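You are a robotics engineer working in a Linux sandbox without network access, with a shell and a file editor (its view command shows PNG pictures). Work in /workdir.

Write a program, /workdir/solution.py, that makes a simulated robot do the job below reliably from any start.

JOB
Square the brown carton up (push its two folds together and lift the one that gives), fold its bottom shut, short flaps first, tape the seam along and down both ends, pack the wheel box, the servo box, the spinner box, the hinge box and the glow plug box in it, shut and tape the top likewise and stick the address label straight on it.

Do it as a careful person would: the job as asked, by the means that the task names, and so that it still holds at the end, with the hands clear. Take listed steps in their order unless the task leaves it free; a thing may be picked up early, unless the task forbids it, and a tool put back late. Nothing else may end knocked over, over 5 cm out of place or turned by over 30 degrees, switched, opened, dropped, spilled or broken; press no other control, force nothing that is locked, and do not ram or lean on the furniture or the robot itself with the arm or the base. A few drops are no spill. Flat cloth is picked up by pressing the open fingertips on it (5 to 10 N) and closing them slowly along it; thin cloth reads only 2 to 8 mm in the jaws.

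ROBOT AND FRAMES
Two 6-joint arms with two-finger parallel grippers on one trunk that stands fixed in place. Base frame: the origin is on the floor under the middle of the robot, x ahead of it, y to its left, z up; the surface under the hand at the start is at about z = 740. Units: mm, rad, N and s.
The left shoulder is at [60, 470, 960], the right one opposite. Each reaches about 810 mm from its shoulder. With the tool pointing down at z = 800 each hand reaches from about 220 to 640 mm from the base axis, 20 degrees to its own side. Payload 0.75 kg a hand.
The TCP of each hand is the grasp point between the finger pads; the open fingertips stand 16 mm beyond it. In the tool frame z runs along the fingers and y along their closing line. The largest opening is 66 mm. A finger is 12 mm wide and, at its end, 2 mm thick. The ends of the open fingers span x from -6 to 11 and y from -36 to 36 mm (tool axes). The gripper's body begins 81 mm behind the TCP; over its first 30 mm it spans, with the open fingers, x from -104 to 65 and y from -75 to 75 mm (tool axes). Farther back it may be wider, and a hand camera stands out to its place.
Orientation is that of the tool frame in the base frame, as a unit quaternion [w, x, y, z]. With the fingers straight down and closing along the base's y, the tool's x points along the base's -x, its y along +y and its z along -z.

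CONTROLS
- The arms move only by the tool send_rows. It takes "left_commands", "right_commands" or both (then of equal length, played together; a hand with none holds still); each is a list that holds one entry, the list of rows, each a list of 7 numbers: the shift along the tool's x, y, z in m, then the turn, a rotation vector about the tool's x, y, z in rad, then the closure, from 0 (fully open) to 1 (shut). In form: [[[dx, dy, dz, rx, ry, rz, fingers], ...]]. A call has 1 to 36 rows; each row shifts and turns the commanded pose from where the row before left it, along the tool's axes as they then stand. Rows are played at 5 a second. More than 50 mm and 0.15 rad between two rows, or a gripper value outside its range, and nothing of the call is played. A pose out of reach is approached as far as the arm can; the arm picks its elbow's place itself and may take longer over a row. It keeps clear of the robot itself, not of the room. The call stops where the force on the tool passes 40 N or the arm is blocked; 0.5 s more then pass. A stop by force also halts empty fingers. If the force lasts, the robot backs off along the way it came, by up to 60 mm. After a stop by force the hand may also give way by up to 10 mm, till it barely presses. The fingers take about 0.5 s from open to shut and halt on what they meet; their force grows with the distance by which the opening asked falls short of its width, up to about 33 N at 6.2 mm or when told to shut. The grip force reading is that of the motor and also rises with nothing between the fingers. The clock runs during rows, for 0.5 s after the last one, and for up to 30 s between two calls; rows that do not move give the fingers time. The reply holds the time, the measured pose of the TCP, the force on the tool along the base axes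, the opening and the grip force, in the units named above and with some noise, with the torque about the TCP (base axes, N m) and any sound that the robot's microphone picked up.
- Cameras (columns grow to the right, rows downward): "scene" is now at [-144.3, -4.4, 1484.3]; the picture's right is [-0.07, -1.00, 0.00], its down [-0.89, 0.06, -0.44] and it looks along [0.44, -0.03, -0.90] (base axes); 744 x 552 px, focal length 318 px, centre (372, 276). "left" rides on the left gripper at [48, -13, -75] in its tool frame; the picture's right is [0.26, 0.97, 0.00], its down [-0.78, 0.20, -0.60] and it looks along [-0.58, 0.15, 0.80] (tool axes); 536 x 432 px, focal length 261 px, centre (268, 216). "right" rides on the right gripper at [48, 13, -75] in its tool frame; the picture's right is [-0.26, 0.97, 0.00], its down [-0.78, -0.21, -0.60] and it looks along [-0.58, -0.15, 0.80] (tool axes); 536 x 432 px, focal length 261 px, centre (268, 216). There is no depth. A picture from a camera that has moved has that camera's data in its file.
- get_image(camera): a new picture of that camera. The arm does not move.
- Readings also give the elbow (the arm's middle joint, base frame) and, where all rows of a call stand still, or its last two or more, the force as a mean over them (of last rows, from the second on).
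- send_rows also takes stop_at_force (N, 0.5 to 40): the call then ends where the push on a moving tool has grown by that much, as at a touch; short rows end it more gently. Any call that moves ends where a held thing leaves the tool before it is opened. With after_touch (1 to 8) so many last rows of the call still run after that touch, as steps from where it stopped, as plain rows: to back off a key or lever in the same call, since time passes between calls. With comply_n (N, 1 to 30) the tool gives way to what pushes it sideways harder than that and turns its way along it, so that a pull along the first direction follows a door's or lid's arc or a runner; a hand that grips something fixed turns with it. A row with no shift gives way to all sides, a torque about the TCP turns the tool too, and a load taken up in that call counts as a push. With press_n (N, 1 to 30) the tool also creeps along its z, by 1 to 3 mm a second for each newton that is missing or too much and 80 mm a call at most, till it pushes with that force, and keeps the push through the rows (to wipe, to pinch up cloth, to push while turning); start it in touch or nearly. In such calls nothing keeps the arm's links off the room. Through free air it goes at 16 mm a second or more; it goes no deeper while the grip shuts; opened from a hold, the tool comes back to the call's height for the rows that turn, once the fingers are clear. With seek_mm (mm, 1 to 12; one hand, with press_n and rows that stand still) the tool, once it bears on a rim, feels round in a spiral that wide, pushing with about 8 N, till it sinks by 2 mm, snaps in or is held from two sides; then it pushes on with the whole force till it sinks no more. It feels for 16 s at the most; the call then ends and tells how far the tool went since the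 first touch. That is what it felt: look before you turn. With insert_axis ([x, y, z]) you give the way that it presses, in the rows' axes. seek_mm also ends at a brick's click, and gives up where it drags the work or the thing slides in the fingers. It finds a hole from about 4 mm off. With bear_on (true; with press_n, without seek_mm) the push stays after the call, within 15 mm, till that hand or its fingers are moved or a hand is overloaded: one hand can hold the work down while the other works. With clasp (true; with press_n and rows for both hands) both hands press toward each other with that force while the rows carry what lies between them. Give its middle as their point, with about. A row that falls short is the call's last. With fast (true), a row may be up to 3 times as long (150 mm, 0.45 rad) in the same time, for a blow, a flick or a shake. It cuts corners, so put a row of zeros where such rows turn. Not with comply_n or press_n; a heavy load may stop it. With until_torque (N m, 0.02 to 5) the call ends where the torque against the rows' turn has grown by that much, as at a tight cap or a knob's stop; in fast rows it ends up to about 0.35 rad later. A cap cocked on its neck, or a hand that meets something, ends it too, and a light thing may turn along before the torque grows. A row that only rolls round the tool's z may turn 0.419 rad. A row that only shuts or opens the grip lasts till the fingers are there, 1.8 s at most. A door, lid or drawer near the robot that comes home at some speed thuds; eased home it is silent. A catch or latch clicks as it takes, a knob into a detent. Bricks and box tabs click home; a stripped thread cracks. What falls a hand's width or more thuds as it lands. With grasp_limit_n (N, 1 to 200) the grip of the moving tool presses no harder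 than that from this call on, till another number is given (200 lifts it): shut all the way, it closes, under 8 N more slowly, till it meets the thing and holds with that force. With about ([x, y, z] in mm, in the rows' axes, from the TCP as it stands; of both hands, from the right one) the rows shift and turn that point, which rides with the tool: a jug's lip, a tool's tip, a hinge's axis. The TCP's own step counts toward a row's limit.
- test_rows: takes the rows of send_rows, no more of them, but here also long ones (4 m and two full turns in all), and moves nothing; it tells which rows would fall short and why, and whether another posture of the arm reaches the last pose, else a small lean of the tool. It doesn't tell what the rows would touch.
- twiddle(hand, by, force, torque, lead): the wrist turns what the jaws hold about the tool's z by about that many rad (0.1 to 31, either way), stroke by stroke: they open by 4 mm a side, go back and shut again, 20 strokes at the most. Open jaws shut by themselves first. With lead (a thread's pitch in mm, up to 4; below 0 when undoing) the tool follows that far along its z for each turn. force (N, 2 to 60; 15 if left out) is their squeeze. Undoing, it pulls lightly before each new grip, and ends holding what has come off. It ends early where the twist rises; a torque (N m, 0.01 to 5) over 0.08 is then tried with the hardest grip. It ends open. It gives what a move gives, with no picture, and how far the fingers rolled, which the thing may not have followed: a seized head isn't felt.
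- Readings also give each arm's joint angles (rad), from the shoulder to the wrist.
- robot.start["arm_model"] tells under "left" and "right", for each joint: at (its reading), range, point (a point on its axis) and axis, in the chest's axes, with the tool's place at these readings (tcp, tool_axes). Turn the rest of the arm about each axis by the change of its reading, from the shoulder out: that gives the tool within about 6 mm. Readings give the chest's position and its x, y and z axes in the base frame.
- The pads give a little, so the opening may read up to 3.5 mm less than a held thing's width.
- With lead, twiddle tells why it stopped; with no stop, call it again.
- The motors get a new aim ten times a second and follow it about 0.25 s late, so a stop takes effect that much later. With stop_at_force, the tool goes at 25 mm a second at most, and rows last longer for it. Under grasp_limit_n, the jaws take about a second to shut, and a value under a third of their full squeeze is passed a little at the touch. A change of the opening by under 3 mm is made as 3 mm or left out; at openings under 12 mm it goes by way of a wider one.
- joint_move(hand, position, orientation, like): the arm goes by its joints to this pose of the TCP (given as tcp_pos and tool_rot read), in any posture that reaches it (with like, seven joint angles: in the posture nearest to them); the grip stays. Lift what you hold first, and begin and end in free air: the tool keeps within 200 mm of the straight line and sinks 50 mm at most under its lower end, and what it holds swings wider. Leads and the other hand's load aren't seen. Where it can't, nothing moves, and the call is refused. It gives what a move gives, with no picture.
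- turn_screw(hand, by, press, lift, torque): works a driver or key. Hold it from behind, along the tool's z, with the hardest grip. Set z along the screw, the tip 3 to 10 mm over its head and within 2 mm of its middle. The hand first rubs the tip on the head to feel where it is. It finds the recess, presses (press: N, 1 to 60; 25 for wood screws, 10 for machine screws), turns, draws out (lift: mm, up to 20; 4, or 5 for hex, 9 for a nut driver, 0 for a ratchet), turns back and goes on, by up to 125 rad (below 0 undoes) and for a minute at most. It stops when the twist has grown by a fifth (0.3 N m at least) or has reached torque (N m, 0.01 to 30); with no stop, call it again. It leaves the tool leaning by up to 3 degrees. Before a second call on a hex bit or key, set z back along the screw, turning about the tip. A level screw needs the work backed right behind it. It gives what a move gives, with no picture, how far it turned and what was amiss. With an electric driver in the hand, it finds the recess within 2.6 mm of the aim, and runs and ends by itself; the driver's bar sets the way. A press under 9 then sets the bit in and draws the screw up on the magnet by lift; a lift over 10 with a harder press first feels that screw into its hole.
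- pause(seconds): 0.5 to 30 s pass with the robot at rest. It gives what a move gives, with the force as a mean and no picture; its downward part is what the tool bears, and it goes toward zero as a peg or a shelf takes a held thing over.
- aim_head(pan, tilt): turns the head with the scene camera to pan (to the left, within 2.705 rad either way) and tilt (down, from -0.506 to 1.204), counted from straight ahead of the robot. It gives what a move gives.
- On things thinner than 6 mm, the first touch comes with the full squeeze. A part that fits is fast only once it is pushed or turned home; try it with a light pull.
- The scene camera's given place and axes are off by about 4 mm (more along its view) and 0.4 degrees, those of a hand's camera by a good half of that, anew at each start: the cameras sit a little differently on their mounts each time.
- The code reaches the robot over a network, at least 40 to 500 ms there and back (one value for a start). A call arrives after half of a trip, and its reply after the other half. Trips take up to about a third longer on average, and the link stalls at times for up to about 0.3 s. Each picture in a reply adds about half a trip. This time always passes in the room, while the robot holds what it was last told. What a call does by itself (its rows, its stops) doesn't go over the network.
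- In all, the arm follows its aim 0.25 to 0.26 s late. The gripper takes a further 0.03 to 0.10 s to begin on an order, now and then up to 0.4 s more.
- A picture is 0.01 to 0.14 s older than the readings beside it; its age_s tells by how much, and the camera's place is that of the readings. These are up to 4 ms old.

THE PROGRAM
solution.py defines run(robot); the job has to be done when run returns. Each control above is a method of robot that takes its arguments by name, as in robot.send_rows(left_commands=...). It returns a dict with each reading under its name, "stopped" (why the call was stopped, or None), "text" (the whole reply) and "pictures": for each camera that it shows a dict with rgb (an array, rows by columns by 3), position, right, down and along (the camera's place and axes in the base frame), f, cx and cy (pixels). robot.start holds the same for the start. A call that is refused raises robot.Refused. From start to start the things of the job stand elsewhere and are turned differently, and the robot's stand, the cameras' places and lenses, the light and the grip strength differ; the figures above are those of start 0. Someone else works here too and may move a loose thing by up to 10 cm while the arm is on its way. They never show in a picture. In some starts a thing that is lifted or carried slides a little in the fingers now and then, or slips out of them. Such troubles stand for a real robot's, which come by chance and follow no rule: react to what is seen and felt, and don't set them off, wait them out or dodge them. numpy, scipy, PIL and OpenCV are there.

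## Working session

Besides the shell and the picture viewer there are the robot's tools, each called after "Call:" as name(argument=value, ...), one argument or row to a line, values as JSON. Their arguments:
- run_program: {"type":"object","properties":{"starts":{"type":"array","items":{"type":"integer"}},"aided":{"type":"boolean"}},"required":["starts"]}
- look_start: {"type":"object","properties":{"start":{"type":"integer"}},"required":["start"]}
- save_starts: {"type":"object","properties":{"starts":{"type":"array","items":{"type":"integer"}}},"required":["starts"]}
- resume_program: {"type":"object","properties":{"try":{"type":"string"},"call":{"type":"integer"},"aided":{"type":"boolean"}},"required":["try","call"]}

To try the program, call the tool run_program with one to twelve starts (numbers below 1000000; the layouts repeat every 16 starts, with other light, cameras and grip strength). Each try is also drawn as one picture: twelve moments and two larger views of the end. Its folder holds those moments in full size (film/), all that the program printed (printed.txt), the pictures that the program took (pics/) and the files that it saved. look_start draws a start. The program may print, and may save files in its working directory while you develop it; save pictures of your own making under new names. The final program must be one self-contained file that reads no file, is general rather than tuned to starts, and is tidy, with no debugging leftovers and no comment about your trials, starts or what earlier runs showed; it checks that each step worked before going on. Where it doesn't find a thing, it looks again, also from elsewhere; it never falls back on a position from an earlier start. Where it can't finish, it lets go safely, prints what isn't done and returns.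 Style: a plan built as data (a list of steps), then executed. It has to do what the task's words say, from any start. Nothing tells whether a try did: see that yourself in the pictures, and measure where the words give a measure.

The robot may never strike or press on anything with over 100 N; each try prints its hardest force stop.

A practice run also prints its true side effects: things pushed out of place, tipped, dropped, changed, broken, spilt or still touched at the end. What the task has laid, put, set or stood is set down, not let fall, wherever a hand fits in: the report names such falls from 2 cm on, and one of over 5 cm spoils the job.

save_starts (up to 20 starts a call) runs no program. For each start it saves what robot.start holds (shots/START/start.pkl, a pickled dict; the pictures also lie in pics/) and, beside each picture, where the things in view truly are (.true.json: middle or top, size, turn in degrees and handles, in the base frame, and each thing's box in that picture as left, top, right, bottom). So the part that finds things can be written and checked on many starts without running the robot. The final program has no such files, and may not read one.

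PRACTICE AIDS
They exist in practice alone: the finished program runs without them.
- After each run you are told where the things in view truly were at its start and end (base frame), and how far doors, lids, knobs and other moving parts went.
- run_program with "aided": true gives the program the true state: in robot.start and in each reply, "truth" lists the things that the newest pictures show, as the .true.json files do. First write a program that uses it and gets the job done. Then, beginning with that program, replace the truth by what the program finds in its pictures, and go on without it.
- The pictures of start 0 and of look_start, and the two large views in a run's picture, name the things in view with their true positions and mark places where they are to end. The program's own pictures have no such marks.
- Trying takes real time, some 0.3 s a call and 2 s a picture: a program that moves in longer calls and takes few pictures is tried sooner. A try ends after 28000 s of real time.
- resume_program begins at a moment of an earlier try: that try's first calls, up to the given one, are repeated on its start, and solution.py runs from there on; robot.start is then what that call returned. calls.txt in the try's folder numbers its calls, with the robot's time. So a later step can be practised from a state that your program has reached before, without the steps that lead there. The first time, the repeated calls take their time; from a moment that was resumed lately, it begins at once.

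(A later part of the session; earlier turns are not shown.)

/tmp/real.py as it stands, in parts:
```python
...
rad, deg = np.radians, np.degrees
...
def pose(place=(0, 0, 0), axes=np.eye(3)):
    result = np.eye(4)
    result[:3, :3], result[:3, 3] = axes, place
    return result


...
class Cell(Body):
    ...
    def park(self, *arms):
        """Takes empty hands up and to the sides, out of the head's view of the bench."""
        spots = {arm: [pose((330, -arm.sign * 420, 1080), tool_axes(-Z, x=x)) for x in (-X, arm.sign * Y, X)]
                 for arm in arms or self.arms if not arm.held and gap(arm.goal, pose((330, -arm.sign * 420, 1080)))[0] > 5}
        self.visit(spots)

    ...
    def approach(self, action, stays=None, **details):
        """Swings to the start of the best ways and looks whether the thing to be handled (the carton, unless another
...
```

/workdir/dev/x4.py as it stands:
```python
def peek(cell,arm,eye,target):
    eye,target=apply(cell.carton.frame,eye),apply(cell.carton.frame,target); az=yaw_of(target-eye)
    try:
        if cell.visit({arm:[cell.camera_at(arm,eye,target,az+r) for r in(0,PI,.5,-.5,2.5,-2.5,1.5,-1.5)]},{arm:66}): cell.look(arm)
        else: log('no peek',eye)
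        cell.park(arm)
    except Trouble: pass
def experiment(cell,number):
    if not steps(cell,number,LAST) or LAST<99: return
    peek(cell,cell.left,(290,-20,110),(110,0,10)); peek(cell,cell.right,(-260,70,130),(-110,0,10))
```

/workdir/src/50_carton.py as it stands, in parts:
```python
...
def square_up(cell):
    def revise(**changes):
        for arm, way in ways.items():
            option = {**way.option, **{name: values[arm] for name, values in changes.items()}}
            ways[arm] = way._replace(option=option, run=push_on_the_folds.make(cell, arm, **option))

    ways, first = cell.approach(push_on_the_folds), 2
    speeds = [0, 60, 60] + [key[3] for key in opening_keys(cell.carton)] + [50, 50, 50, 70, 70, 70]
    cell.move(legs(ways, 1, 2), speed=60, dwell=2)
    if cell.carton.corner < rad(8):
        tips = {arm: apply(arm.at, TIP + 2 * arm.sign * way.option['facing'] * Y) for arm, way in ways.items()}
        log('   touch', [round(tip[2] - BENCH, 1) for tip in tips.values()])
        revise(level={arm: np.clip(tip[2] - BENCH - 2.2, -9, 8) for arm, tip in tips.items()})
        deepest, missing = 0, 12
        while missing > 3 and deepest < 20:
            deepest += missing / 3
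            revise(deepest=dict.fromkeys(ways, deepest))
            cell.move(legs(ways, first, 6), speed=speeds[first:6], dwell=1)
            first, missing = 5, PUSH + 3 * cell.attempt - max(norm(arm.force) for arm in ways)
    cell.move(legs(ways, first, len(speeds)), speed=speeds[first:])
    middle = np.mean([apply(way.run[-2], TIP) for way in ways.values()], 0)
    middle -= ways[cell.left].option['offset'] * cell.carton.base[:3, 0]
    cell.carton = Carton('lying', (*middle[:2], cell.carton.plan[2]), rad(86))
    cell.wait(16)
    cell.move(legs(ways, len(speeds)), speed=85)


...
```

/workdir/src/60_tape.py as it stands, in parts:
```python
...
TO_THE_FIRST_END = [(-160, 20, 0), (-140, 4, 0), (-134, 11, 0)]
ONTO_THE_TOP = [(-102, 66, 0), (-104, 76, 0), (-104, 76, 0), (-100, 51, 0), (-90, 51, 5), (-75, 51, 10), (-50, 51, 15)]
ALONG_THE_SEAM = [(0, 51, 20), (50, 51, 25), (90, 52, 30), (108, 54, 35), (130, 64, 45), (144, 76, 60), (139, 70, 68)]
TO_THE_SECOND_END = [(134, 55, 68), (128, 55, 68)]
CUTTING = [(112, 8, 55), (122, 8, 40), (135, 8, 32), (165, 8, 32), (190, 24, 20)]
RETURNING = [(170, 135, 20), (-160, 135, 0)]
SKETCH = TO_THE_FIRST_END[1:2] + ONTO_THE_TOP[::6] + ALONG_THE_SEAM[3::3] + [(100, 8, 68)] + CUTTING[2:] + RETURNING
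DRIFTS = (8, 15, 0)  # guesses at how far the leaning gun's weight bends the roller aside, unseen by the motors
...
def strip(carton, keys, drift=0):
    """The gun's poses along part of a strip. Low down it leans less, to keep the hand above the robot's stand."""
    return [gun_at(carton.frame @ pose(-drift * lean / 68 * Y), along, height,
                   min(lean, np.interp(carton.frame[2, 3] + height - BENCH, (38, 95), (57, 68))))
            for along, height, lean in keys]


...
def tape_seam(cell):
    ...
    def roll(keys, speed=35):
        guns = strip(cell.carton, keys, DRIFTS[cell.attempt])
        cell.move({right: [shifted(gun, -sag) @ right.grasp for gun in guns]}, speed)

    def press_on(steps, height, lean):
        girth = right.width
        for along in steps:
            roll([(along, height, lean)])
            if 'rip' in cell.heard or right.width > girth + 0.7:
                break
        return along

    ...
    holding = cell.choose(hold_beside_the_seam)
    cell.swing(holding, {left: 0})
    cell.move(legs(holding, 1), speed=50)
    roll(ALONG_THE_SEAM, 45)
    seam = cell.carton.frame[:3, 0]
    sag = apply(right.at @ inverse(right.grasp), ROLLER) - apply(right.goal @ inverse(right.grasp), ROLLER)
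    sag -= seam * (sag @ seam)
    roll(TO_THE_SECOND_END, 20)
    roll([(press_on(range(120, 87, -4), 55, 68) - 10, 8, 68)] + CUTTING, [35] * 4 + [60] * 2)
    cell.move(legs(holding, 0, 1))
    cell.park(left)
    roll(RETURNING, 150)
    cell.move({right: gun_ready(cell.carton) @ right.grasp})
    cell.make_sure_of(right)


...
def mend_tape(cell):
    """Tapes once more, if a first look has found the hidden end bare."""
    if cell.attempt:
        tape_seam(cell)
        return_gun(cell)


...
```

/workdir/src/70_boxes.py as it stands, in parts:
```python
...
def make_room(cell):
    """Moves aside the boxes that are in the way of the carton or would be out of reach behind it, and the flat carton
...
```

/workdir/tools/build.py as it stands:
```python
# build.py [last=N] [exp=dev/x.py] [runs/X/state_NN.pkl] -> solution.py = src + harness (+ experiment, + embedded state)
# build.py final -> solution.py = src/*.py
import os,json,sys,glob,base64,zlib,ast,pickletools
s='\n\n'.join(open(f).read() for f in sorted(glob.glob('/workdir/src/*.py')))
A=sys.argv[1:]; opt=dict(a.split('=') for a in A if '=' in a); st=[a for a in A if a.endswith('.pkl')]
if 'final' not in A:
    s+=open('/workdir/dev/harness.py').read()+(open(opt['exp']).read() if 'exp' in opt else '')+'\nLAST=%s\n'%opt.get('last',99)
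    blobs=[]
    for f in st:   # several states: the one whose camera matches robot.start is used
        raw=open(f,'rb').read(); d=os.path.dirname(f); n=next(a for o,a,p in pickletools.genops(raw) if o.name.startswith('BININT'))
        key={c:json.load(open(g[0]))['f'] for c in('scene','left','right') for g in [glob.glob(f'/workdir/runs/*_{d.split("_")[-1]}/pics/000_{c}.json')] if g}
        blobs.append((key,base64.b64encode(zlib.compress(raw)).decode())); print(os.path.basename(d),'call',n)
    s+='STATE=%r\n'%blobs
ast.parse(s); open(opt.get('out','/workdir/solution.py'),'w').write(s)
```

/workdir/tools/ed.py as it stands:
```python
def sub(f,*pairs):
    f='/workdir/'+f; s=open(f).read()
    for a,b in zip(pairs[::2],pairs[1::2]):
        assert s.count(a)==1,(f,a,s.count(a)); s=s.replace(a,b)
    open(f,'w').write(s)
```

```bash
cd /workdir; cat > /tmp/e.py <<'EOF'
exec(open('/workdir/tools/ed.py').read())
sub('src/60_tape.py',
"(130, 64, 45), (144, 76, 60), (139, 70, 68)]\nTO_THE_SECOND_END = [(134, 55, 68), (128, 55, 68)]\nCUTTING = [(112, 8, 55), (122, 8, 40), (135, 8, 32), (165, 8, 32), (190, 24, 20)]",
"(130, 64, 45), (144, 76, 60), (141, 68, 70)]\nTO_THE_SECOND_END = [(136, 45, 76), (128, 45, 76)]\nCUTTING = [(112, 11, 55), (122, 11, 40), (135, 11, 32), (165, 11, 32), (190, 26, 20)]",
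"SKETCH = TO_THE_FIRST_END[1:2] + ONTO_THE_TOP[::6] + ALONG_THE_SEAM[3::3] + [(100, 8, 68)] + CUTTING[2:] + RETURNING",
"SKETCH = (TO_THE_FIRST_END[1:2] + ONTO_THE_TOP[::6] + ALONG_THE_SEAM[3:4] + TO_THE_SECOND_END[:1] + [(100, 18, 76)]\n          + CUTTING[2:] + RETURNING)",
"pose(-drift * lean / 68 * Y)", "pose(-drift * np.sin(rad(lean)) * Y)",
"(38, 95), (57, 68))", "(40, 98), (64, 76))",
"press_on(range(120, 87, -4), 55, 68) - 10, 8, 68)", "press_on(range(120, 87, -4), 45, 76) - 10, 11, 76)",
"    cell.park(left)\n    roll(RETURNING, 150)", "    cell.park(left)\n    sag = np.zeros(3)\n    roll(RETURNING, 150)")
sub('src/50_carton.py', "    ways, first = cell.approach(push_on_the_folds), 2\n", "    if cell.attempt:\n        make_room(cell)\n    ways, first = cell.approach(push_on_the_folds), 2\n")
EOF
python3 /tmp/e.py; python3 tools/build.py exp=dev/x4.py; time tools/dryall 2>&1 | tail -40
```

```text
25 way work_with_the_label r {side: 1, facing: 1, tilt: 28, swerve: -15} cost 9.6 slack 0.18 q5 0.42 q3 1.34 {}
 sim 598s cpu 14s
##### 8 mat (415, -35) gun [ 413. -532. 0.1]
3 touch [np.float64(-10.0), np.float64(-10.0)]
25 way work_with_the_label r {side: 1, facing: 1, tilt: 28, swerve: -15} cost 10.0 slack 0.18 q5 0.46 q3 1.34 {}
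 sim 644s cpu 25s
##### 9 mat (415, -35) gun [ 384. -546. 0.2]
3 touch [np.float64(-10.0), np.float64(-10.0)]
17 way grasp_of_a_box l {quarter: 2} cost 9.3 slack 0.42 q5 0.71 q3 1.37 {wall: -4}
25 way work_with_the_label r {side: 1, facing: 1, tilt: 28, swerve: -15} cost 9.6 slack 0.18 q5 0.42 q3 1.34 {}
 sim 613s cpu 14s
##### 10 mat (515, -135) gun [ 473. -575. -0.]
2 way push_on_the_folds r {facing: 1, skew: -15, offset: -34} cost 12.0 slack 0.51 q5 0.73 q3 1.83 {label: -2}
3 way push_on_the_folds r {facing: 1, skew: -15, offset: -34} cost 12.0 slack 0.51 q5 0.73 q3 1.83 {label: -2}
3 touch [np.float64(-10.0), np.float64(-10.0)]
4 way lift_by_the_flap r {tilt: 35, lag: 17, swerve: 10, facing: -1} cost 10.4 slack 0.58 q5 0.30 q3 0.87 {}
15 way grasp_of_a_box l {quarter: 0} cost 9.4 slack 0.31 q5 1.24 q3 0.97 {carton: -10}
25 way work_with_the_label r {side: 1, facing: 1, tilt: 28, swerve: -15} cost 12.7 slack 0.08 q5 0.39 q3 0.99 {}
 sim 650s cpu 14s
##### 11 mat (415, -85) gun [ 362. -543. 0.1]
3 touch [np.float64(-10.0), np.float64(-10.0)]
25 way work_with_the_label r {side: 1, facing: 1, tilt: 28, swerve: -15} cost 9.5 slack 0.18 q5 0.44 q3 1.34 {}
 sim 626s cpu 14s
##### 12 mat (515, -85) gun [ 466. -527. 0.]
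3 touch [np.float64(-10.0), np.float64(-10.0)]
16 way carrying_aside l {quarter: 3, pitch: 30, skew: 0, side: 0, spot: ([588., 377., -2.])} cost 11.1 slack 0.11 q5 0.33 q3 0.82 {}
25 way work_with_the_label r {side: 1, facing: 1, tilt: 28, swerve: -15} cost 13.5 slack 0.08 q5 0.32 q3 0.99 {}
 sim 657s cpu 15s
##### 13 mat (415, -85) gun [ 362. -543. 0.1]
3 touch [np.float64(-10.0), np.float64(-10.0)]
25 way work_with_the_label r {side: 1, facing: 1, tilt: 28, swerve: -15} cost 9.5 slack 0.18 q5 0.44 q3 1.34 {}
 sim 610s cpu 13s
##### 14 mat (515, -35) gun [ 468. -486. 0.1]
3 touch [np.float64(-10.0), np.float64(-10.0)]
25 way work_with_the_label r {side: 1, facing: 1, tilt: 28, swerve: -15} cost 13.6 slack 0.08 q5 0.32 q3 0.99 {}
 sim 608s cpu 14s
##### 15 mat (465, 15) gun [ 412. -443. 0.1]
3 touch [np.float64(-10.0), np.float64(-10.0)]
25 way work_with_the_label r {side: 1, facing: 1, tilt: 28, swerve: -15} cost 9.6 slack 0.18 q5 0.37 q3 1.34 {}
 sim 610s cpu 14s
real	2m7.544s
user	4m11.522s
sys	0m0.729s
```

Call:
run_program(
  starts=[72,74,78,68,70,76,65,73,66,71,75,77],
  aided=true,
)

```text
start 72: the program ran to its end; ended at 832 s after 335 calls; force stops 0; side effects: none; picture: runs/093_start72/film.png
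truly, at the start (base frame, mm): brown carton middle [355.0, 26.0, 742.0], turned -74.0 degrees; wheel box middle [488.0, 238.0, 753.0], turned -33.0 degrees; brown carton inside top [312.0, 13.0, 818.0], turned -74.0 degrees; servo box middle [343.0, 237.0, 755.0], turned 139.0 degrees; spinner box middle [595.0, 265.0, 760.0], turned 92.0 degrees; hinge box middle [504.0, 377.0, 750.0], turned 44.0 degrees; glow plug box middle [312.0, 368.0, 751.0], turned 53.0 degrees; address label middle [477.0, -309.0, 815.0], turned -92.0 degrees; brown carton back wall middle [397.0, -118.0, 751.0], turned to 178.0 degrees (shut 90.0, open 0.0); brown carton back bottom flap middle [311.0, -143.0, 751.0], turned to 0.0 degrees (shut 90.0, open 0.0); brown carton left wall middle [345.0, 60.0, 748.0], turned to 2.0 degrees (shut 90.0, open 0.0); brown carton front bottom flap middle [269.0, 1.0, 742.0], turned to 0.0 degrees (shut 90.0, open 0.0); brown carton left bottom flap middle [263.0, 36.0, 748.0], turned to 0.0 degrees (shut 90.0, open 0.0); brown carton back top flap middle [482.0, -93.0, 751.0], turned to 0.0 degrees (shut 90.0, open 0.0); brown carton front top flap middle [440.0, 51.0, 742.0], turned to 0.0 degrees (shut 90.0, open 0.0); brown carton left top flap middle [426.0, 83.0, 748.0], turned to 0.0 degrees (shut 90.0, open 0.0)
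truly, at the end (base frame, mm): brown carton middle [430.0, -37.0, 792.0], turned -35.0 degrees; address label middle [368.0, -128.0, 845.0], turned 55.0 degrees; label feeder middle [503.0, -310.0, 777.0], turned -92.0 degrees; brown carton back top flap middle [366.0, -133.0, 843.0], turned to 90.3 degrees (shut 90.0, open 0.0); brown carton back wall middle [344.0, -165.0, 792.0], turned to 91.1 degrees (shut 90.0, open 0.0); blue tape gun middle [511.0, -516.0, 769.0], turned 8.0 degrees; brown carton right top flap middle [447.0, -144.0, 837.0], turned to 93.5 degrees (shut 90.0, open 0.0); brown carton right wall middle [478.0, -165.0, 792.0], turned to 88.9 degrees (shut 90.0, open 0.0); brown carton front top flap middle [408.0, -69.0, 843.0], turned to 90.4 degrees (shut 90.0, open 0.0); brown carton left top flap middle [327.0, -58.0, 838.0], turned to 91.4 degrees (shut 90.0, open 0.0)
truly, parts that move: brown carton back wall turns from 90 (shut) to 0 (open) degrees: 178 at the start, 45 to 178 on the way, 91.1 at the end; brown carton back bottom flap turns from 90 (shut) to 0 (open) degrees: 0 at the start, -8.4 to 90.4 on the way, 90 at the end; brown carton left wall turns from 90 (shut) to 0 (open) degrees: 2 at the start, 2 to 135 on the way, 88.9 at the end; brown carton front bottom flap turns from 90 (shut) to 0 (open) degrees: 0 at the start, 0 to 90.4 on the way, 90 at the end; brown carton left bottom flap turns from 90 (shut) to 0 (open) degrees: 0 at the start, 0 to 151.7 on the way, 89.9 at the end; brown carton back top flap turns from 90 (shut) to 0 (open) degrees: 0 at the start, -44.4 to 90.5 on the way, 90.3 at the end; brown carton front top flap turns from 90 (shut) to 0 (open) degrees: 0 at the start, -43.7 to 90.4 on the way,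 90.4 at the end; brown carton left top flap turns from 90 (shut) to 0 (open) degrees: 0 at the start, 0 to 149.3 on the way, 91.4 at the end

start 74: the program ran to its end; ended at 866 s after 362 calls; force stops 0; side effects: none; picture: runs/093_start74/film.png
truly, at the start (base frame, mm): brown carton middle [516.0, -38.0, 742.0], turned -87.0 degrees; wheel box middle [396.0, 140.0, 753.0], turned 118.0 degrees; brown carton inside top [472.0, -41.0, 818.0], turned -87.0 degrees; servo box middle [444.0, 253.0, 755.0], turned -134.0 degrees; spinner box middle [536.0, 239.0, 760.0], turned 52.0 degrees; hinge box middle [637.0, 283.0, 750.0], turned 144.0 degrees; glow plug box middle [529.0, 126.0, 751.0], turned 36.0 degrees; address label middle [607.0, -408.0, 815.0], turned -101.0 degrees; brown carton front bottom flap middle [427.0, -44.0, 742.0], turned to 0.0 degrees (shut 90.0, open 0.0); brown carton left bottom flap middle [429.0, -8.0, 748.0], turned to 0.0 degrees (shut 90.0, open 0.0); brown carton back bottom flap middle [436.0, -193.0, 751.0], turned to 0.0 degrees (shut 90.0, open 0.0); brown carton left wall middle [514.0, -3.0, 748.0], turned to 2.0 degrees (shut 90.0, open 0.0); brown carton back wall middle [525.0, -188.0, 751.0], turned to 178.0 degrees (shut 90.0, open 0.0); brown carton left top flap middle [599.0, 2.0, 748.0], turned to 0.0 degrees (shut 90.0, open 0.0); brown carton front top flap middle [605.0, -33.0, 742.0], turned to 0.0 degrees (shut 90.0, open 0.0)
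truly, at the end (base frame, mm): brown carton middle [478.0, -21.0, 792.0], turned -36.0 degrees; address label middle [414.0, -109.0, 845.0], turned 55.0 degrees; brown carton back top flap middle [414.0, -117.0, 843.0], turned to 90.1 degrees (shut 90.0, open 0.0); brown carton back wall middle [392.0, -148.0, 792.0], turned to 91.8 degrees (shut 90.0, open 0.0); label feeder middle [634.0, -413.0, 777.0], turned -101.0 degrees; blue tape gun middle [570.0, -569.0, 769.0], turned -4.0 degrees
truly, parts that move: brown carton front bottom flap turns from 90 (shut) to 0 (open) degrees: 0 at the start, -1.4 to 90.4 on the way, 90 at the end; brown carton left bottom flap turns from 90 (shut) to 0 (open) degrees: 0 at the start, 0 to 153.2 on the way, 89.9 at the end; brown carton back bottom flap turns from 90 (shut) to 0 (open) degrees: 0 at the start, -6.6 to 90.4 on the way, 90 at the end; brown carton left wall turns from 90 (shut) to 0 (open) degrees: 2 at the start, 2 to 135 on the way, 88.2 at the end; brown carton back wall turns from 90 (shut) to 0 (open) degrees: 178 at the start, 45 to 178 on the way, 91.8 at the end; brown carton left top flap turns from 90 (shut) to 0 (open) degrees: 0 at the start, -0.5 to 149.1 on the way, 90.5 at the end; brown carton front top flap turns from 90 (shut) to 0 (open) degrees: 0 at the start, -40 to 90.3 on the way, 90.3 at the end; brown carton back top flap turns from 90 (shut) to 0 (open) degrees: 0 at the start, -43.9 to 90.4 on the way, 90.1 at the end

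start 78: the program ran to its end; ended at 482 s after 252 calls; force stops 1, the hardest at 40 N; side effects: none; picture: runs/093_start78/film.png
truly, at the start (base frame, mm): brown carton middle [450.0, 113.0, 742.0], turned -76.0 degrees; wheel box middle [656.0, 260.0, 753.0], turned -4.0 degrees; brown carton inside top [406.0, 102.0, 818.0], turned -76.0 degrees; servo box middle [417.0, 490.0, 755.0], turned -84.0 degrees; spinner box middle [635.0, 359.0, 760.0], turned -164.0 degrees; hinge box middle [528.0, 392.0, 750.0], turned 118.0 degrees; glow plug box middle [485.0, 292.0, 751.0], turned -8.0 degrees; address label middle [654.0, -303.0, 815.0], turned -93.0 degrees; brown carton back bottom flap middle [400.0, -54.0, 751.0], turned to 0.0 degrees (shut 90.0, open 0.0); brown carton front bottom flap middle [364.0, 92.0, 742.0], turned to 0.0 degrees (shut 90.0, open 0.0); brown carton left bottom flap middle [359.0, 127.0, 748.0], turned to 0.0 degrees (shut 90.0, open 0.0); brown carton back wall middle [486.0, -32.0, 751.0], turned to 178.0 degrees (shut 90.0, open 0.0); brown carton left wall middle [441.0, 147.0, 748.0], turned to 2.0 degrees (shut 90.0, open 0.0); brown carton back top flap middle [572.0, -10.0, 751.0], turned to 0.0 degrees (shut 90.0, open 0.0); brown carton left top flap middle [523.0, 168.0, 748.0], turned to 0.0 degrees (shut 90.0, open 0.0); brown carton front top flap middle [536.0, 135.0, 742.0], turned to 0.0 degrees (shut 90.0, open 0.0)
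truly, at the end (base frame, mm): brown carton middle [509.0, 60.0, 792.0], turned -112.0 degrees; wheel box middle [657.0, 261.0, 753.0], turned -3.0 degrees; brown carton inside top [437.0, 89.0, 748.0], turned -112.0 degrees; servo box middle [417.0, 490.0, 755.0], turned -84.0 degrees; spinner box middle [635.0, 359.0, 760.0], turned -164.0 degrees; hinge box middle [528.0, 392.0, 750.0], turned 118.0 degrees; glow plug box middle [485.0, 292.0, 751.0], turned -8.0 degrees; address label middle [654.0, -303.0, 815.0], turned -93.0 degrees; brown carton left top flap middle [478.0, 189.0, 877.0], turned to 0.0 degrees (shut 90.0, open 0.0); brown carton back top flap middle [339.0, 121.0, 871.0], turned to -43.4 degrees (shut 90.0, open 0.0); brown carton left wall middle [478.0, 190.0, 792.0], turned to 87.4 degrees (shut 90.0, open 0.0); blue tape gun middle [565.0, -470.0, 769.0], turned -1.0 degrees; brown carton back wall middle [364.0, 112.0, 792.0], turned to 92.6 degrees (shut 90.0, open 0.0)
truly, parts that move: brown carton back bottom flap turns from 90 (shut) to 0 (open) degrees: 0 at the start, -4.6 to 90.4 on the way, 90.2 at the end; brown carton front bottom flap turns from 90 (shut) to 0 (open) degrees: 0 at the start, -0.4 to 90.4 on the way, 90.3 at the end; brown carton left bottom flap turns from 90 (shut) to 0 (open) degrees: 0 at the start, 0 to 155 on the way, 90 at the end; brown carton back wall turns from 90 (shut) to 0 (open) degrees: 178 at the start, 45 to 178 on the way, 92.6 at the end; brown carton left wall turns from 90 (shut) to 0 (open) degrees: 2 at the start, 2 to 135 on the way, 87.4 at the end; brown carton back top flap turns from 90 (shut) to 0 (open) degrees: 0 at the start, -43.4 to 1.2 on the way, -43.4 at the end; brown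 carton left top flap turns from 90 (shut) to 0 (open) degrees: 0 at the start, 0 to 0 on the way, 0 at the end; brown carton front top flap turns from 90 (shut) to 0 (open) degrees: 0 at the start, -35.3 to 1.4 on the way, -35.3 at the end

start 68: the program ran to its end; ended at 724 s after 362 calls; force stops 0; side effects: sc gun on the floor; picture: runs/093_start68/film.png
truly, at the start (base frame, mm): brown carton middle [433.0, -78.0, 742.0], turned -78.0 degrees; wheel box middle [517.0, 237.0, 753.0], turned -26.0 degrees; brown carton inside top [389.0, -87.0, 818.0], turned -78.0 degrees; servo box middle [351.0, 334.0, 755.0], turned -36.0 degrees; spinner box middle [432.0, 138.0, 760.0], turned -70.0 degrees; hinge box middle [639.0, 248.0, 750.0], turned 92.0 degrees; glow plug box middle [549.0, 136.0, 751.0], turned 101.0 degrees; address label middle [528.0, -418.0, 815.0], turned -77.0 degrees; brown carton back bottom flap middle [376.0, -243.0, 751.0], turned to 0.0 degrees (shut 90.0, open 0.0); brown carton back wall middle [463.0, -224.0, 751.0], turned to 178.0 degrees (shut 90.0, open 0.0); brown carton front bottom flap middle [346.0, -96.0, 742.0], turned to 0.0 degrees (shut 90.0, open 0.0); brown carton left bottom flap middle [342.0, -61.0, 748.0], turned to 0.0 degrees (shut 90.0, open 0.0); brown carton left wall middle [426.0, -43.0, 748.0], turned to 2.0 degrees (shut 90.0, open 0.0); brown carton back top flap middle [550.0, -206.0, 751.0], turned to 0.0 degrees (shut 90.0, open 0.0); brown carton front top flap middle [520.0, -60.0, 742.0], turned to 0.0 degrees (shut 90.0, open 0.0); brown carton left top flap middle [509.0, -26.0, 748.0], turned to 0.0 degrees (shut 90.0, open 0.0)
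truly, at the end (base frame, mm): brown carton middle [468.0, -44.0, 792.0], turned -73.0 degrees; glow plug box middle [451.0, -111.0, 758.0], turned -164.0 degrees; address label middle [528.0, -418.0, 815.0], turned -77.0 degrees; brown carton right top flap middle [417.0, -138.0, 837.0], turned to 93.0 degrees (shut 90.0, open 0.0); label feeder middle [553.0, -412.0, 777.0], turned -77.0 degrees; brown carton back top flap middle [342.0, -86.0, 875.0], turned to 33.8 degrees (shut 90.0, open 0.0); brown carton right wall middle [428.0, -175.0, 792.0], turned to 89.1 degrees (shut 90.0, open 0.0); brown carton back wall middle [322.0, -92.0, 792.0], turned to 90.9 degrees (shut 90.0, open 0.0); brown carton front top flap middle [439.0, -53.0, 866.0], turned to 52.2 degrees (shut 90.0, open 0.0)
truly, parts that move: brown carton back bottom flap turns from 90 (shut) to 0 (open) degrees: 0 at the start, -5.3 to 90.4 on the way, 90 at the end; brown carton back wall turns from 90 (shut) to 0 (open) degrees: 178 at the start, 45 to 178 on the way, 90.9 at the end; brown carton front bottom flap turns from 90 (shut) to 0 (open) degrees: 0 at the start, -1.2 to 90.4 on the way, 90.1 at the end; brown carton left bottom flap turns from 90 (shut) to 0 (open) degrees: 0 at the start, 0 to 151 on the way, 89.9 at the end; brown carton left wall turns from 90 (shut) to 0 (open) degrees: 2 at the start, 2 to 135 on the way, 89.1 at the end; brown carton back top flap turns from 90 (shut) to 0 (open) degrees: 0 at the start, -43.6 to 87.3 on the way, 33.8 at the end; brown carton front top flap turns from 90 (shut) to 0 (open) degrees: 0 at the start, -43.2 to 90.3 on the way, 52.2 at the end; brown carton left top flap turns from 90 (shut) to 0 (open) degrees: 0 at the start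, -0.6 to 145.9 on the way, 88.9 at the end

start 70: the program ran to its end; ended at 107 s after 70 calls; force stops 0; side effects: none; picture: runs/093_start70/film.png
truly, at the start (base frame, mm): brown carton middle [406.0, -128.0, 742.0], turned -71.0 degrees; wheel box middle [417.0, 308.0, 753.0], turned -128.0 degrees; brown carton inside top [364.0, -142.0, 818.0], turned -71.0 degrees; servo box middle [466.0, 155.0, 755.0], turned -146.0 degrees; spinner box middle [543.0, 48.0, 760.0], turned -139.0 degrees; hinge box middle [659.0, 113.0, 750.0], turned 92.0 degrees; glow plug box middle [432.0, 55.0, 751.0], turned 72.0 degrees; address label middle [646.0, -467.0, 815.0], turned -93.0 degrees; brown carton front bottom flap middle [322.0, -157.0, 742.0], turned to 0.0 degrees (shut 90.0, open 0.0); brown carton left bottom flap middle [314.0, -123.0, 748.0], turned to 0.0 degrees (shut 90.0, open 0.0); brown carton left wall middle [394.0, -95.0, 748.0], turned to 2.0 degrees (shut 90.0, open 0.0); brown carton back bottom flap middle [372.0, -298.0, 751.0], turned to 0.0 degrees (shut 90.0, open 0.0); brown carton back wall middle [456.0, -269.0, 751.0], turned to 178.0 degrees (shut 90.0, open 0.0); brown carton left top flap middle [475.0, -66.0, 748.0], turned to 0.0 degrees (shut 90.0, open 0.0); brown carton front top flap middle [490.0, -98.0, 742.0], turned to 0.0 degrees (shut 90.0, open 0.0); brown carton back top flap middle [539.0, -240.0, 751.0], turned to 0.0 degrees (shut 90.0, open 0.0)
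truly, at the end (base frame, mm): wheel box middle [417.0, 308.0, 753.0], turned -128.0 degrees; brown carton inside top [364.0, -142.0, 818.0], turned -71.0 degrees; servo box middle [466.0, 155.0, 755.0], turned -146.0 degrees; spinner box middle [538.0, 235.0, 760.0], turned -126.0 degrees; hinge box middle [346.0, 352.0, 750.0], turned 98.0 degrees; glow plug box middle [538.0, 341.0, 751.0], turned 106.0 degrees; address label middle [646.0, -467.0, 815.0], turned -93.0 degrees; brown carton back bottom flap middle [372.0, -298.0, 751.0], turned to 0.0 degrees (shut 90.0, open 0.0); brown carton back wall middle [456.0, -269.0, 751.0], turned to 178.0 degrees (shut 90.0, open 0.0); brown carton front bottom flap middle [322.0, -157.0, 742.0], turned to 0.0 degrees (shut 90.0, open 0.0); brown carton right top flap middle [547.0, -274.0, 744.0], turned to -0.0 degrees (shut 90.0, open 0.0); brown carton back top flap middle [539.0, -240.0, 751.0], turned to 0.0 degrees (shut 90.0, open 0.0)
truly, parts that move: brown carton front bottom flap turns from 90 (shut) to 0 (open) degrees: 0 at the start, 0 to 0 on the way, 0 at the end; brown carton left bottom flap turns from 90 (shut) to 0 (open) degrees: 0 at the start, 0 to 0 on the way, 0 at the end; brown carton left wall turns from 90 (shut) to 0 (open) degrees: 2 at the start, 2 to 2 on the way, 2 at the end; brown carton back bottom flap turns from 90 (shut) to 0 (open) degrees: 0 at the start, 0 to 0 on the way, 0 at the end; brown carton back wall turns from 90 (shut) to 0 (open) degrees: 178 at the start, 178 to 178 on the way, 178 at the end; brown carton left top flap turns from 90 (shut) to 0 (open) degrees: 0 at the start, 0 to 0 on the way, 0 at the end; brown carton front top flap turns from 90 (shut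) to 0 (open) degrees: 0 at the start, 0 to 0 on the way, 0 at the end; brown carton back top flap turns from 90 (shut) to 0 (open) degrees: 0 at the start, 0 to 0 on the way, 0 at the end

start 76: the program ran to its end; ended at 743 s after 362 calls; force stops 0; side effects: none; picture: runs/093_start76/film.png
truly, at the start (base frame, mm): brown carton middle [473.0, 3.0, 742.0], turned -93.0 degrees; wheel box middle [507.0, 196.0, 753.0], turned -72.0 degrees; brown carton inside top [428.0, 6.0, 818.0], turned -93.0 degrees; servo box middle [511.0, 380.0, 755.0], turned 103.0 degrees; spinner box middle [401.0, 241.0, 760.0], turned -102.0 degrees; hinge box middle [705.0, 275.0, 750.0], turned -126.0 degrees; glow plug box middle [503.0, 286.0, 751.0], turned -10.0 degrees; address label middle [671.0, -351.0, 815.0], turned -91.0 degrees; brown carton back bottom flap middle [375.0, -141.0, 751.0], turned to 0.0 degrees (shut 90.0, open 0.0); brown carton front bottom flap middle [384.0, 8.0, 742.0], turned to 0.0 degrees (shut 90.0, open 0.0); brown carton back wall middle [463.0, -147.0, 751.0], turned to 178.0 degrees (shut 90.0, open 0.0); brown carton left bottom flap middle [390.0, 43.0, 748.0], turned to 0.0 degrees (shut 90.0, open 0.0); brown carton left wall middle [475.0, 38.0, 748.0], turned to 2.0 degrees (shut 90.0, open 0.0); brown carton back top flap middle [552.0, -152.0, 751.0], turned to 0.0 degrees (shut 90.0, open 0.0); brown carton front top flap middle [561.0, -2.0, 742.0], turned to 0.0 degrees (shut 90.0, open 0.0); brown carton left top flap middle [559.0, 33.0, 748.0], turned to 0.0 degrees (shut 90.0, open 0.0)
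truly, at the end (base frame, mm): brown carton middle [479.0, -19.0, 792.0], turned -38.0 degrees; address label middle [413.0, -105.0, 845.0], turned 52.0 degrees; brown carton back top flap middle [411.0, -112.0, 843.0], turned to 90.2 degrees (shut 90.0, open 0.0); brown carton back wall middle [387.0, -142.0, 792.0], turned to 91.6 degrees (shut 90.0, open 0.0); blue tape gun middle [566.0, -515.0, 769.0], turned -1.0 degrees
truly, parts that move: brown carton back bottom flap turns from 90 (shut) to 0 (open) degrees: 0 at the start, -6.4 to 90.3 on the way, 90 at the end; brown carton front bottom flap turns from 90 (shut) to 0 (open) degrees: 0 at the start, -1.4 to 90.4 on the way, 90.1 at the end; brown carton back wall turns from 90 (shut) to 0 (open) degrees: 178 at the start, 45 to 178 on the way, 91.6 at the end; brown carton left bottom flap turns from 90 (shut) to 0 (open) degrees: 0 at the start, 0 to 153.7 on the way, 89.9 at the end; brown carton left wall turns from 90 (shut) to 0 (open) degrees: 2 at the start, 2 to 135 on the way, 88.4 at the end; brown carton back top flap turns from 90 (shut) to 0 (open) degrees: 0 at the start, -42.8 to 90.5 on the way, 90.2 at the end; brown carton front top flap turns from 90 (shut) to 0 (open) degrees: 0 at the start, -45.4 to 90.4 on the way, 90.3 at the end; brown carton left top flap turns from 90 (shut) to 0 (open) degrees: 0 at the start, -0.2 to 146.2 on the way, 90.1 at the end

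start 65: the program ran to its end; ended at 756 s after 325 calls; force stops 0; side effects: none; picture: runs/093_start65/film.png
truly, at the start (base frame, mm): brown carton middle [390.0, -51.0, 742.0], turned -84.0 degrees; wheel box middle [320.0, 283.0, 753.0], turned -15.0 degrees; brown carton inside top [345.0, -56.0, 818.0], turned -84.0 degrees; servo box middle [311.0, 160.0, 755.0], turned -8.0 degrees; spinner box middle [396.0, 377.0, 760.0], turned -131.0 degrees; hinge box middle [572.0, 258.0, 750.0], turned -97.0 degrees; glow plug box middle [588.0, 356.0, 751.0], turned 1.0 degrees; address label middle [580.0, -358.0, 815.0], turned -95.0 degrees; brown carton left bottom flap middle [301.0, -25.0, 748.0], turned to 0.0 degrees (shut 90.0, open 0.0); brown carton front bottom flap middle [301.0, -61.0, 742.0], turned to 0.0 degrees (shut 90.0, open 0.0); brown carton left wall middle [386.0, -16.0, 748.0], turned to 2.0 degrees (shut 90.0, open 0.0); brown carton back bottom flap middle [318.0, -210.0, 751.0], turned to 0.0 degrees (shut 90.0, open 0.0); brown carton left top flap middle [470.0, -7.0, 748.0], turned to 0.0 degrees (shut 90.0, open 0.0); brown carton back wall middle [406.0, -200.0, 751.0], turned to 178.0 degrees (shut 90.0, open 0.0); brown carton front top flap middle [478.0, -41.0, 742.0], turned to 0.0 degrees (shut 90.0, open 0.0); brown carton back top flap middle [494.0, -190.0, 751.0], turned to 0.0 degrees (shut 90.0, open 0.0)
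truly, at the end (base frame, mm): brown carton middle [424.0, -36.0, 792.0], turned -39.0 degrees; address label middle [358.0, -123.0, 845.0], turned 51.0 degrees; blue tape gun middle [469.0, -557.0, 769.0], turned 9.0 degrees; brown carton back top flap middle [356.0, -129.0, 843.0], turned to 90.2 degrees (shut 90.0, open 0.0); brown carton right top flap middle [435.0, -145.0, 836.0], turned to 94.5 degrees (shut 90.0, open 0.0); brown carton back wall middle [332.0, -159.0, 792.0], turned to 92.5 degrees (shut 90.0, open 0.0); brown carton right wall middle [465.0, -168.0, 792.0], turned to 87.5 degrees (shut 90.0, open 0.0); label feeder middle [605.0, -360.0, 777.0], turned -95.0 degrees; brown carton front top flap middle [400.0, -65.0, 843.0], turned to 90.3 degrees (shut 90.0, open 0.0); brown carton left top flap middle [322.0, -50.0, 839.0], turned to 90.1 degrees (shut 90.0, open 0.0)
truly, parts that move: brown carton left bottom flap turns from 90 (shut) to 0 (open) degrees: 0 at the start, 0 to 153.4 on the way, 89.9 at the end; brown carton front bottom flap turns from 90 (shut) to 0 (open) degrees: 0 at the start, -0.7 to 90.4 on the way, 90.1 at the end; brown carton left wall turns from 90 (shut) to 0 (open) degrees: 2 at the start, 2 to 135 on the way, 87.5 at the end; brown carton back bottom flap turns from 90 (shut) to 0 (open) degrees: 0 at the start, -3.5 to 90.4 on the way, 90 at the end; brown carton left top flap turns from 90 (shut) to 0 (open) degrees: 0 at the start, -1.1 to 148.3 on the way, 90.1 at the end; brown carton back wall turns from 90 (shut) to 0 (open) degrees: 178 at the start, 45 to 178 on the way, 92.5 at the end; brown carton front top flap turns from 90 (shut) to 0 (open) degrees: 0 at the start, -44.6 to 90.4 on the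 way, 90.3 at the end; brown carton back top flap turns from 90 (shut) to 0 (open) degrees: 0 at the start, -44.2 to 90.4 on the way, 90.2 at the end

start 73: the program ran to its end; ended at 759 s after 320 calls; force stops 0; side effects: none; picture: runs/093_start73/film.png
truly, at the start (base frame, mm): wheel box middle [358.0, 232.0, 753.0], turned -45.0 degrees; brown carton inside top [331.0, 45.0, 818.0], turned -91.0 degrees; servo box middle [308.0, 387.0, 755.0], turned 1.0 degrees; spinner box middle [459.0, 314.0, 760.0], turned 55.0 degrees; hinge box middle [395.0, 455.0, 750.0], turned 179.0 degrees; glow plug box middle [613.0, 402.0, 751.0], turned 18.0 degrees; address label middle [553.0, -310.0, 815.0], turned -89.0 degrees; brown carton front bottom flap middle [287.0, 46.0, 742.0], turned to 0.0 degrees (shut 90.0, open 0.0); brown carton left bottom flap middle [292.0, 81.0, 748.0], turned to 0.0 degrees (shut 90.0, open 0.0); brown carton back bottom flap middle [284.0, -104.0, 751.0], turned to 0.0 degrees (shut 90.0, open 0.0); brown carton left wall middle [376.0, 79.0, 748.0], turned to 2.0 degrees (shut 90.0, open 0.0); brown carton back wall middle [373.0, -106.0, 751.0], turned to 178.0 degrees (shut 90.0, open 0.0); brown carton front top flap middle [465.0, 42.0, 742.0], turned to 0.0 degrees (shut 90.0, open 0.0); brown carton left top flap middle [461.0, 77.0, 748.0], turned to 0.0 degrees (shut 90.0, open 0.0); brown carton back top flap middle [461.0, -108.0, 751.0], turned to 0.0 degrees (shut 90.0, open 0.0); carton leaflet middle [627.0, -15.0, 885.0], turned -90.0 degrees
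truly, at the end (base frame, mm): brown carton middle [436.0, -41.0, 792.0], turned -40.0 degrees; address label middle [364.0, -130.0, 845.0], turned 51.0 degrees; blue tape gun middle [472.0, -517.0, 769.0], turned 11.0 degrees; brown carton back top flap middle [364.0, -131.0, 843.0], turned to 90.3 degrees (shut 90.0, open 0.0); brown carton right top flap middle [444.0, -149.0, 837.0], turned to 93.3 degrees (shut 90.0, open 0.0); brown carton back wall middle [339.0, -161.0, 792.0], turned to 91.0 degrees (shut 90.0, open 0.0); brown carton right wall middle [473.0, -173.0, 792.0], turned to 89.0 degrees (shut 90.0, open 0.0); label feeder middle [579.0, -309.0, 777.0], turned -89.0 degrees; brown carton front top flap middle [412.0, -70.0, 843.0], turned to 90.4 degrees (shut 90.0, open 0.0); brown carton left top flap middle [332.0, -53.0, 838.0], turned to 91.2 degrees (shut 90.0, open 0.0)
truly, parts that move: brown carton front bottom flap turns from 90 (shut) to 0 (open) degrees: 0 at the start, 0 to 90.4 on the way, 90.1 at the end; brown carton left bottom flap turns from 90 (shut) to 0 (open) degrees: 0 at the start, 0 to 153.2 on the way, 89.9 at the end; brown carton back bottom flap turns from 90 (shut) to 0 (open) degrees: 0 at the start, -5.4 to 90.4 on the way, 90 at the end; brown carton left wall turns from 90 (shut) to 0 (open) degrees: 2 at the start, 2 to 135 on the way, 89 at the end; brown carton back wall turns from 90 (shut) to 0 (open) degrees: 178 at the start, 45 to 178 on the way, 91 at the end; brown carton front top flap turns from 90 (shut) to 0 (open) degrees: 0 at the start, -44.9 to 90.4 on the way, 90.4 at the end; brown carton left top flap turns from 90 (shut) to 0 (open) degrees: 0 at the start, -0.7 to 149 on the way, 91.2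 at the end; brown carton back top flap turns from 90 (shut) to 0 (open) degrees: 0 at the start, -44.3 to 90.5 on the way, 90.3 at the end

start 66: the program ran to its end; ended at 751 s after 329 calls; force stops 0; side effects: none; picture: runs/093_start66/film.png
truly, at the start (base frame, mm): brown carton middle [420.0, -10.0, 742.0], turned -90.0 degrees; wheel box middle [407.0, 209.0, 753.0], turned 68.0 degrees; brown carton inside top [375.0, -10.0, 818.0], turned -90.0 degrees; servo box middle [318.0, 365.0, 755.0], turned -176.0 degrees; spinner box middle [278.0, 212.0, 760.0], turned 89.0 degrees; hinge box middle [498.0, 342.0, 750.0], turned -34.0 degrees; glow plug box middle [283.0, 283.0, 751.0], turned 179.0 degrees; address label middle [555.0, -375.0, 815.0], turned -90.0 degrees; brown carton back bottom flap middle [331.0, -160.0, 751.0], turned to 0.0 degrees (shut 90.0, open 0.0); brown carton front bottom flap middle [331.0, -10.0, 742.0], turned to 0.0 degrees (shut 90.0, open 0.0); brown carton back wall middle [420.0, -160.0, 751.0], turned to 178.0 degrees (shut 90.0, open 0.0); brown carton left bottom flap middle [335.0, 25.0, 748.0], turned to 0.0 degrees (shut 90.0, open 0.0); brown carton left wall middle [420.0, 25.0, 748.0], turned to 2.0 degrees (shut 90.0, open 0.0); brown carton back top flap middle [509.0, -160.0, 751.0], turned to 0.0 degrees (shut 90.0, open 0.0); brown carton front top flap middle [509.0, -10.0, 742.0], turned to 0.0 degrees (shut 90.0, open 0.0); brown carton left top flap middle [505.0, 25.0, 748.0], turned to 0.0 degrees (shut 90.0, open 0.0)
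truly, at the end (base frame, mm): brown carton middle [424.0, -36.0, 792.0], turned -38.0 degrees; address label middle [361.0, -125.0, 845.0], turned 52.0 degrees; blue tape gun middle [458.0, -530.0, 769.0], turned 4.0 degrees; brown carton back top flap middle [357.0, -131.0, 843.0], turned to 90.2 degrees (shut 90.0, open 0.0); brown carton right top flap middle [436.0, -146.0, 837.0], turned to 93.8 degrees (shut 90.0, open 0.0); brown carton back wall middle [333.0, -161.0, 792.0], turned to 92.5 degrees (shut 90.0, open 0.0); label feeder middle [582.0, -375.0, 777.0], turned -90.0 degrees; brown carton right wall middle [466.0, -168.0, 792.0], turned to 87.5 degrees (shut 90.0, open 0.0); brown carton front top flap middle [400.0, -66.0, 843.0], turned to 90.3 degrees (shut 90.0, open 0.0); brown carton left top flap middle [322.0, -52.0, 839.0], turned to 90.5 degrees (shut 90.0, open 0.0)
truly, parts that move: brown carton back bottom flap turns from 90 (shut) to 0 (open) degrees: 0 at the start, -5.9 to 90.4 on the way, 90 at the end; brown carton front bottom flap turns from 90 (shut) to 0 (open) degrees: 0 at the start, -0.6 to 90.4 on the way, 90.1 at the end; brown carton back wall turns from 90 (shut) to 0 (open) degrees: 178 at the start, 45 to 178 on the way, 92.5 at the end; brown carton left bottom flap turns from 90 (shut) to 0 (open) degrees: 0 at the start, 0 to 154.3 on the way, 89.9 at the end; brown carton left wall turns from 90 (shut) to 0 (open) degrees: 2 at the start, 2 to 135 on the way, 87.5 at the end; brown carton back top flap turns from 90 (shut) to 0 (open) degrees: 0 at the start, -43.9 to 90.4 on the way, 90.2 at the end; brown carton front top flap turns from 90 (shut) to 0 (open) degrees: 0 at the start, -45.9 to 90.4 on the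 way, 90.3 at the end; brown carton left top flap turns from 90 (shut) to 0 (open) degrees: 0 at the start, -0.5 to 149.2 on the way, 90.5 at the end

start 71: the program ran to its end; ended at 727 s after 309 calls; force stops 0; side effects: none; picture: runs/093_start71/film.png
truly, at the start (base frame, mm): brown carton middle [420.0, 40.0, 742.0], turned -90.0 degrees; wheel box middle [530.0, 240.0, 753.0], turned 9.0 degrees; brown carton inside top [375.0, 40.0, 818.0], turned -90.0 degrees; servo box middle [312.0, 287.0, 755.0], turned -175.0 degrees; spinner box middle [565.0, 348.0, 760.0], turned -172.0 degrees; hinge box middle [464.0, 398.0, 750.0], turned -10.0 degrees; glow plug box middle [349.0, 394.0, 751.0], turned -131.0 degrees; address label middle [555.0, -325.0, 815.0], turned -90.0 degrees; brown carton back bottom flap middle [331.0, -110.0, 751.0], turned to 0.0 degrees (shut 90.0, open 0.0); brown carton front bottom flap middle [331.0, 40.0, 742.0], turned to 0.0 degrees (shut 90.0, open 0.0); brown carton left bottom flap middle [335.0, 75.0, 748.0], turned to 0.0 degrees (shut 90.0, open 0.0); brown carton back wall middle [420.0, -110.0, 751.0], turned to 178.0 degrees (shut 90.0, open 0.0); brown carton left wall middle [420.0, 75.0, 748.0], turned to 2.0 degrees (shut 90.0, open 0.0); brown carton back top flap middle [509.0, -110.0, 751.0], turned to 0.0 degrees (shut 90.0, open 0.0); brown carton front top flap middle [509.0, 40.0, 742.0], turned to 0.0 degrees (shut 90.0, open 0.0); brown carton left top flap middle [505.0, 75.0, 748.0], turned to 0.0 degrees (shut 90.0, open 0.0)
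truly, at the end (base frame, mm): brown carton middle [431.0, -27.0, 792.0], turned -37.0 degrees; address label middle [370.0, -115.0, 845.0], turned 53.0 degrees; blue tape gun middle [464.0, -470.0, 769.0], turned 8.0 degrees; brown carton back top flap middle [366.0, -122.0, 843.0], turned to 90.2 degrees (shut 90.0, open 0.0); brown carton right top flap middle [445.0, -136.0, 837.0], turned to 93.2 degrees (shut 90.0, open 0.0); brown carton back wall middle [343.0, -153.0, 792.0], turned to 92.5 degrees (shut 90.0, open 0.0); label feeder middle [581.0, -325.0, 777.0], turned -90.0 degrees; brown carton right wall middle [476.0, -157.0, 792.0], turned to 87.5 degrees (shut 90.0, open 0.0); brown carton front top flap middle [408.0, -57.0, 843.0], turned to 90.3 degrees (shut 90.0, open 0.0); brown carton left top flap middle [329.0, -44.0, 839.0], turned to 90.5 degrees (shut 90.0, open 0.0)
truly, parts that move: brown carton back bottom flap turns from 90 (shut) to 0 (open) degrees: 0 at the start, -5 to 90.4 on the way, 90 at the end; brown carton front bottom flap turns from 90 (shut) to 0 (open) degrees: 0 at the start, 0 to 90.4 on the way, 90 at the end; brown carton left bottom flap turns from 90 (shut) to 0 (open) degrees: 0 at the start, 0 to 153 on the way, 89.9 at the end; brown carton back wall turns from 90 (shut) to 0 (open) degrees: 178 at the start, 48.2 to 178 on the way, 92.5 at the end; brown carton left wall turns from 90 (shut) to 0 (open) degrees: 2 at the start, 2 to 131.8 on the way, 87.5 at the end; brown carton back top flap turns from 90 (shut) to 0 (open) degrees: 0 at the start, -44.6 to 90.4 on the way, 90.2 at the end; brown carton front top flap turns from 90 (shut) to 0 (open) degrees: 0 at the start, -39.2 to 90.3 on the way,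 90.3 at the end; brown carton left top flap turns from 90 (shut) to 0 (open) degrees: 0 at the start, -0.7 to 149.3 on the way, 90.5 at the end

start 75: the program ran to its end; ended at 751 s after 336 calls; force stops 0; side effects: none; picture: runs/093_start75/film.png
truly, at the start (base frame, mm): brown carton middle [420.0, -10.0, 742.0], turned -90.0 degrees; wheel box middle [415.0, 152.0, 753.0], turned 17.0 degrees; brown carton inside top [375.0, -10.0, 818.0], turned -90.0 degrees; servo box middle [301.0, 141.0, 755.0], turned 99.0 degrees; spinner box middle [399.0, 339.0, 760.0], turned -35.0 degrees; hinge box middle [558.0, 328.0, 750.0], turned 60.0 degrees; glow plug box middle [283.0, 345.0, 751.0], turned -114.0 degrees; address label middle [555.0, -375.0, 815.0], turned -90.0 degrees; brown carton back bottom flap middle [331.0, -160.0, 751.0], turned to 0.0 degrees (shut 90.0, open 0.0); brown carton back wall middle [420.0, -160.0, 751.0], turned to 178.0 degrees (shut 90.0, open 0.0); brown carton front bottom flap middle [331.0, -10.0, 742.0], turned to 0.0 degrees (shut 90.0, open 0.0); brown carton left bottom flap middle [335.0, 25.0, 748.0], turned to 0.0 degrees (shut 90.0, open 0.0); brown carton left wall middle [420.0, 25.0, 748.0], turned to 2.0 degrees (shut 90.0, open 0.0); brown carton back top flap middle [509.0, -160.0, 751.0], turned to 0.0 degrees (shut 90.0, open 0.0); brown carton left top flap middle [505.0, 25.0, 748.0], turned to 0.0 degrees (shut 90.0, open 0.0); carton leaflet middle [627.0, -65.0, 885.0], turned -90.0 degrees
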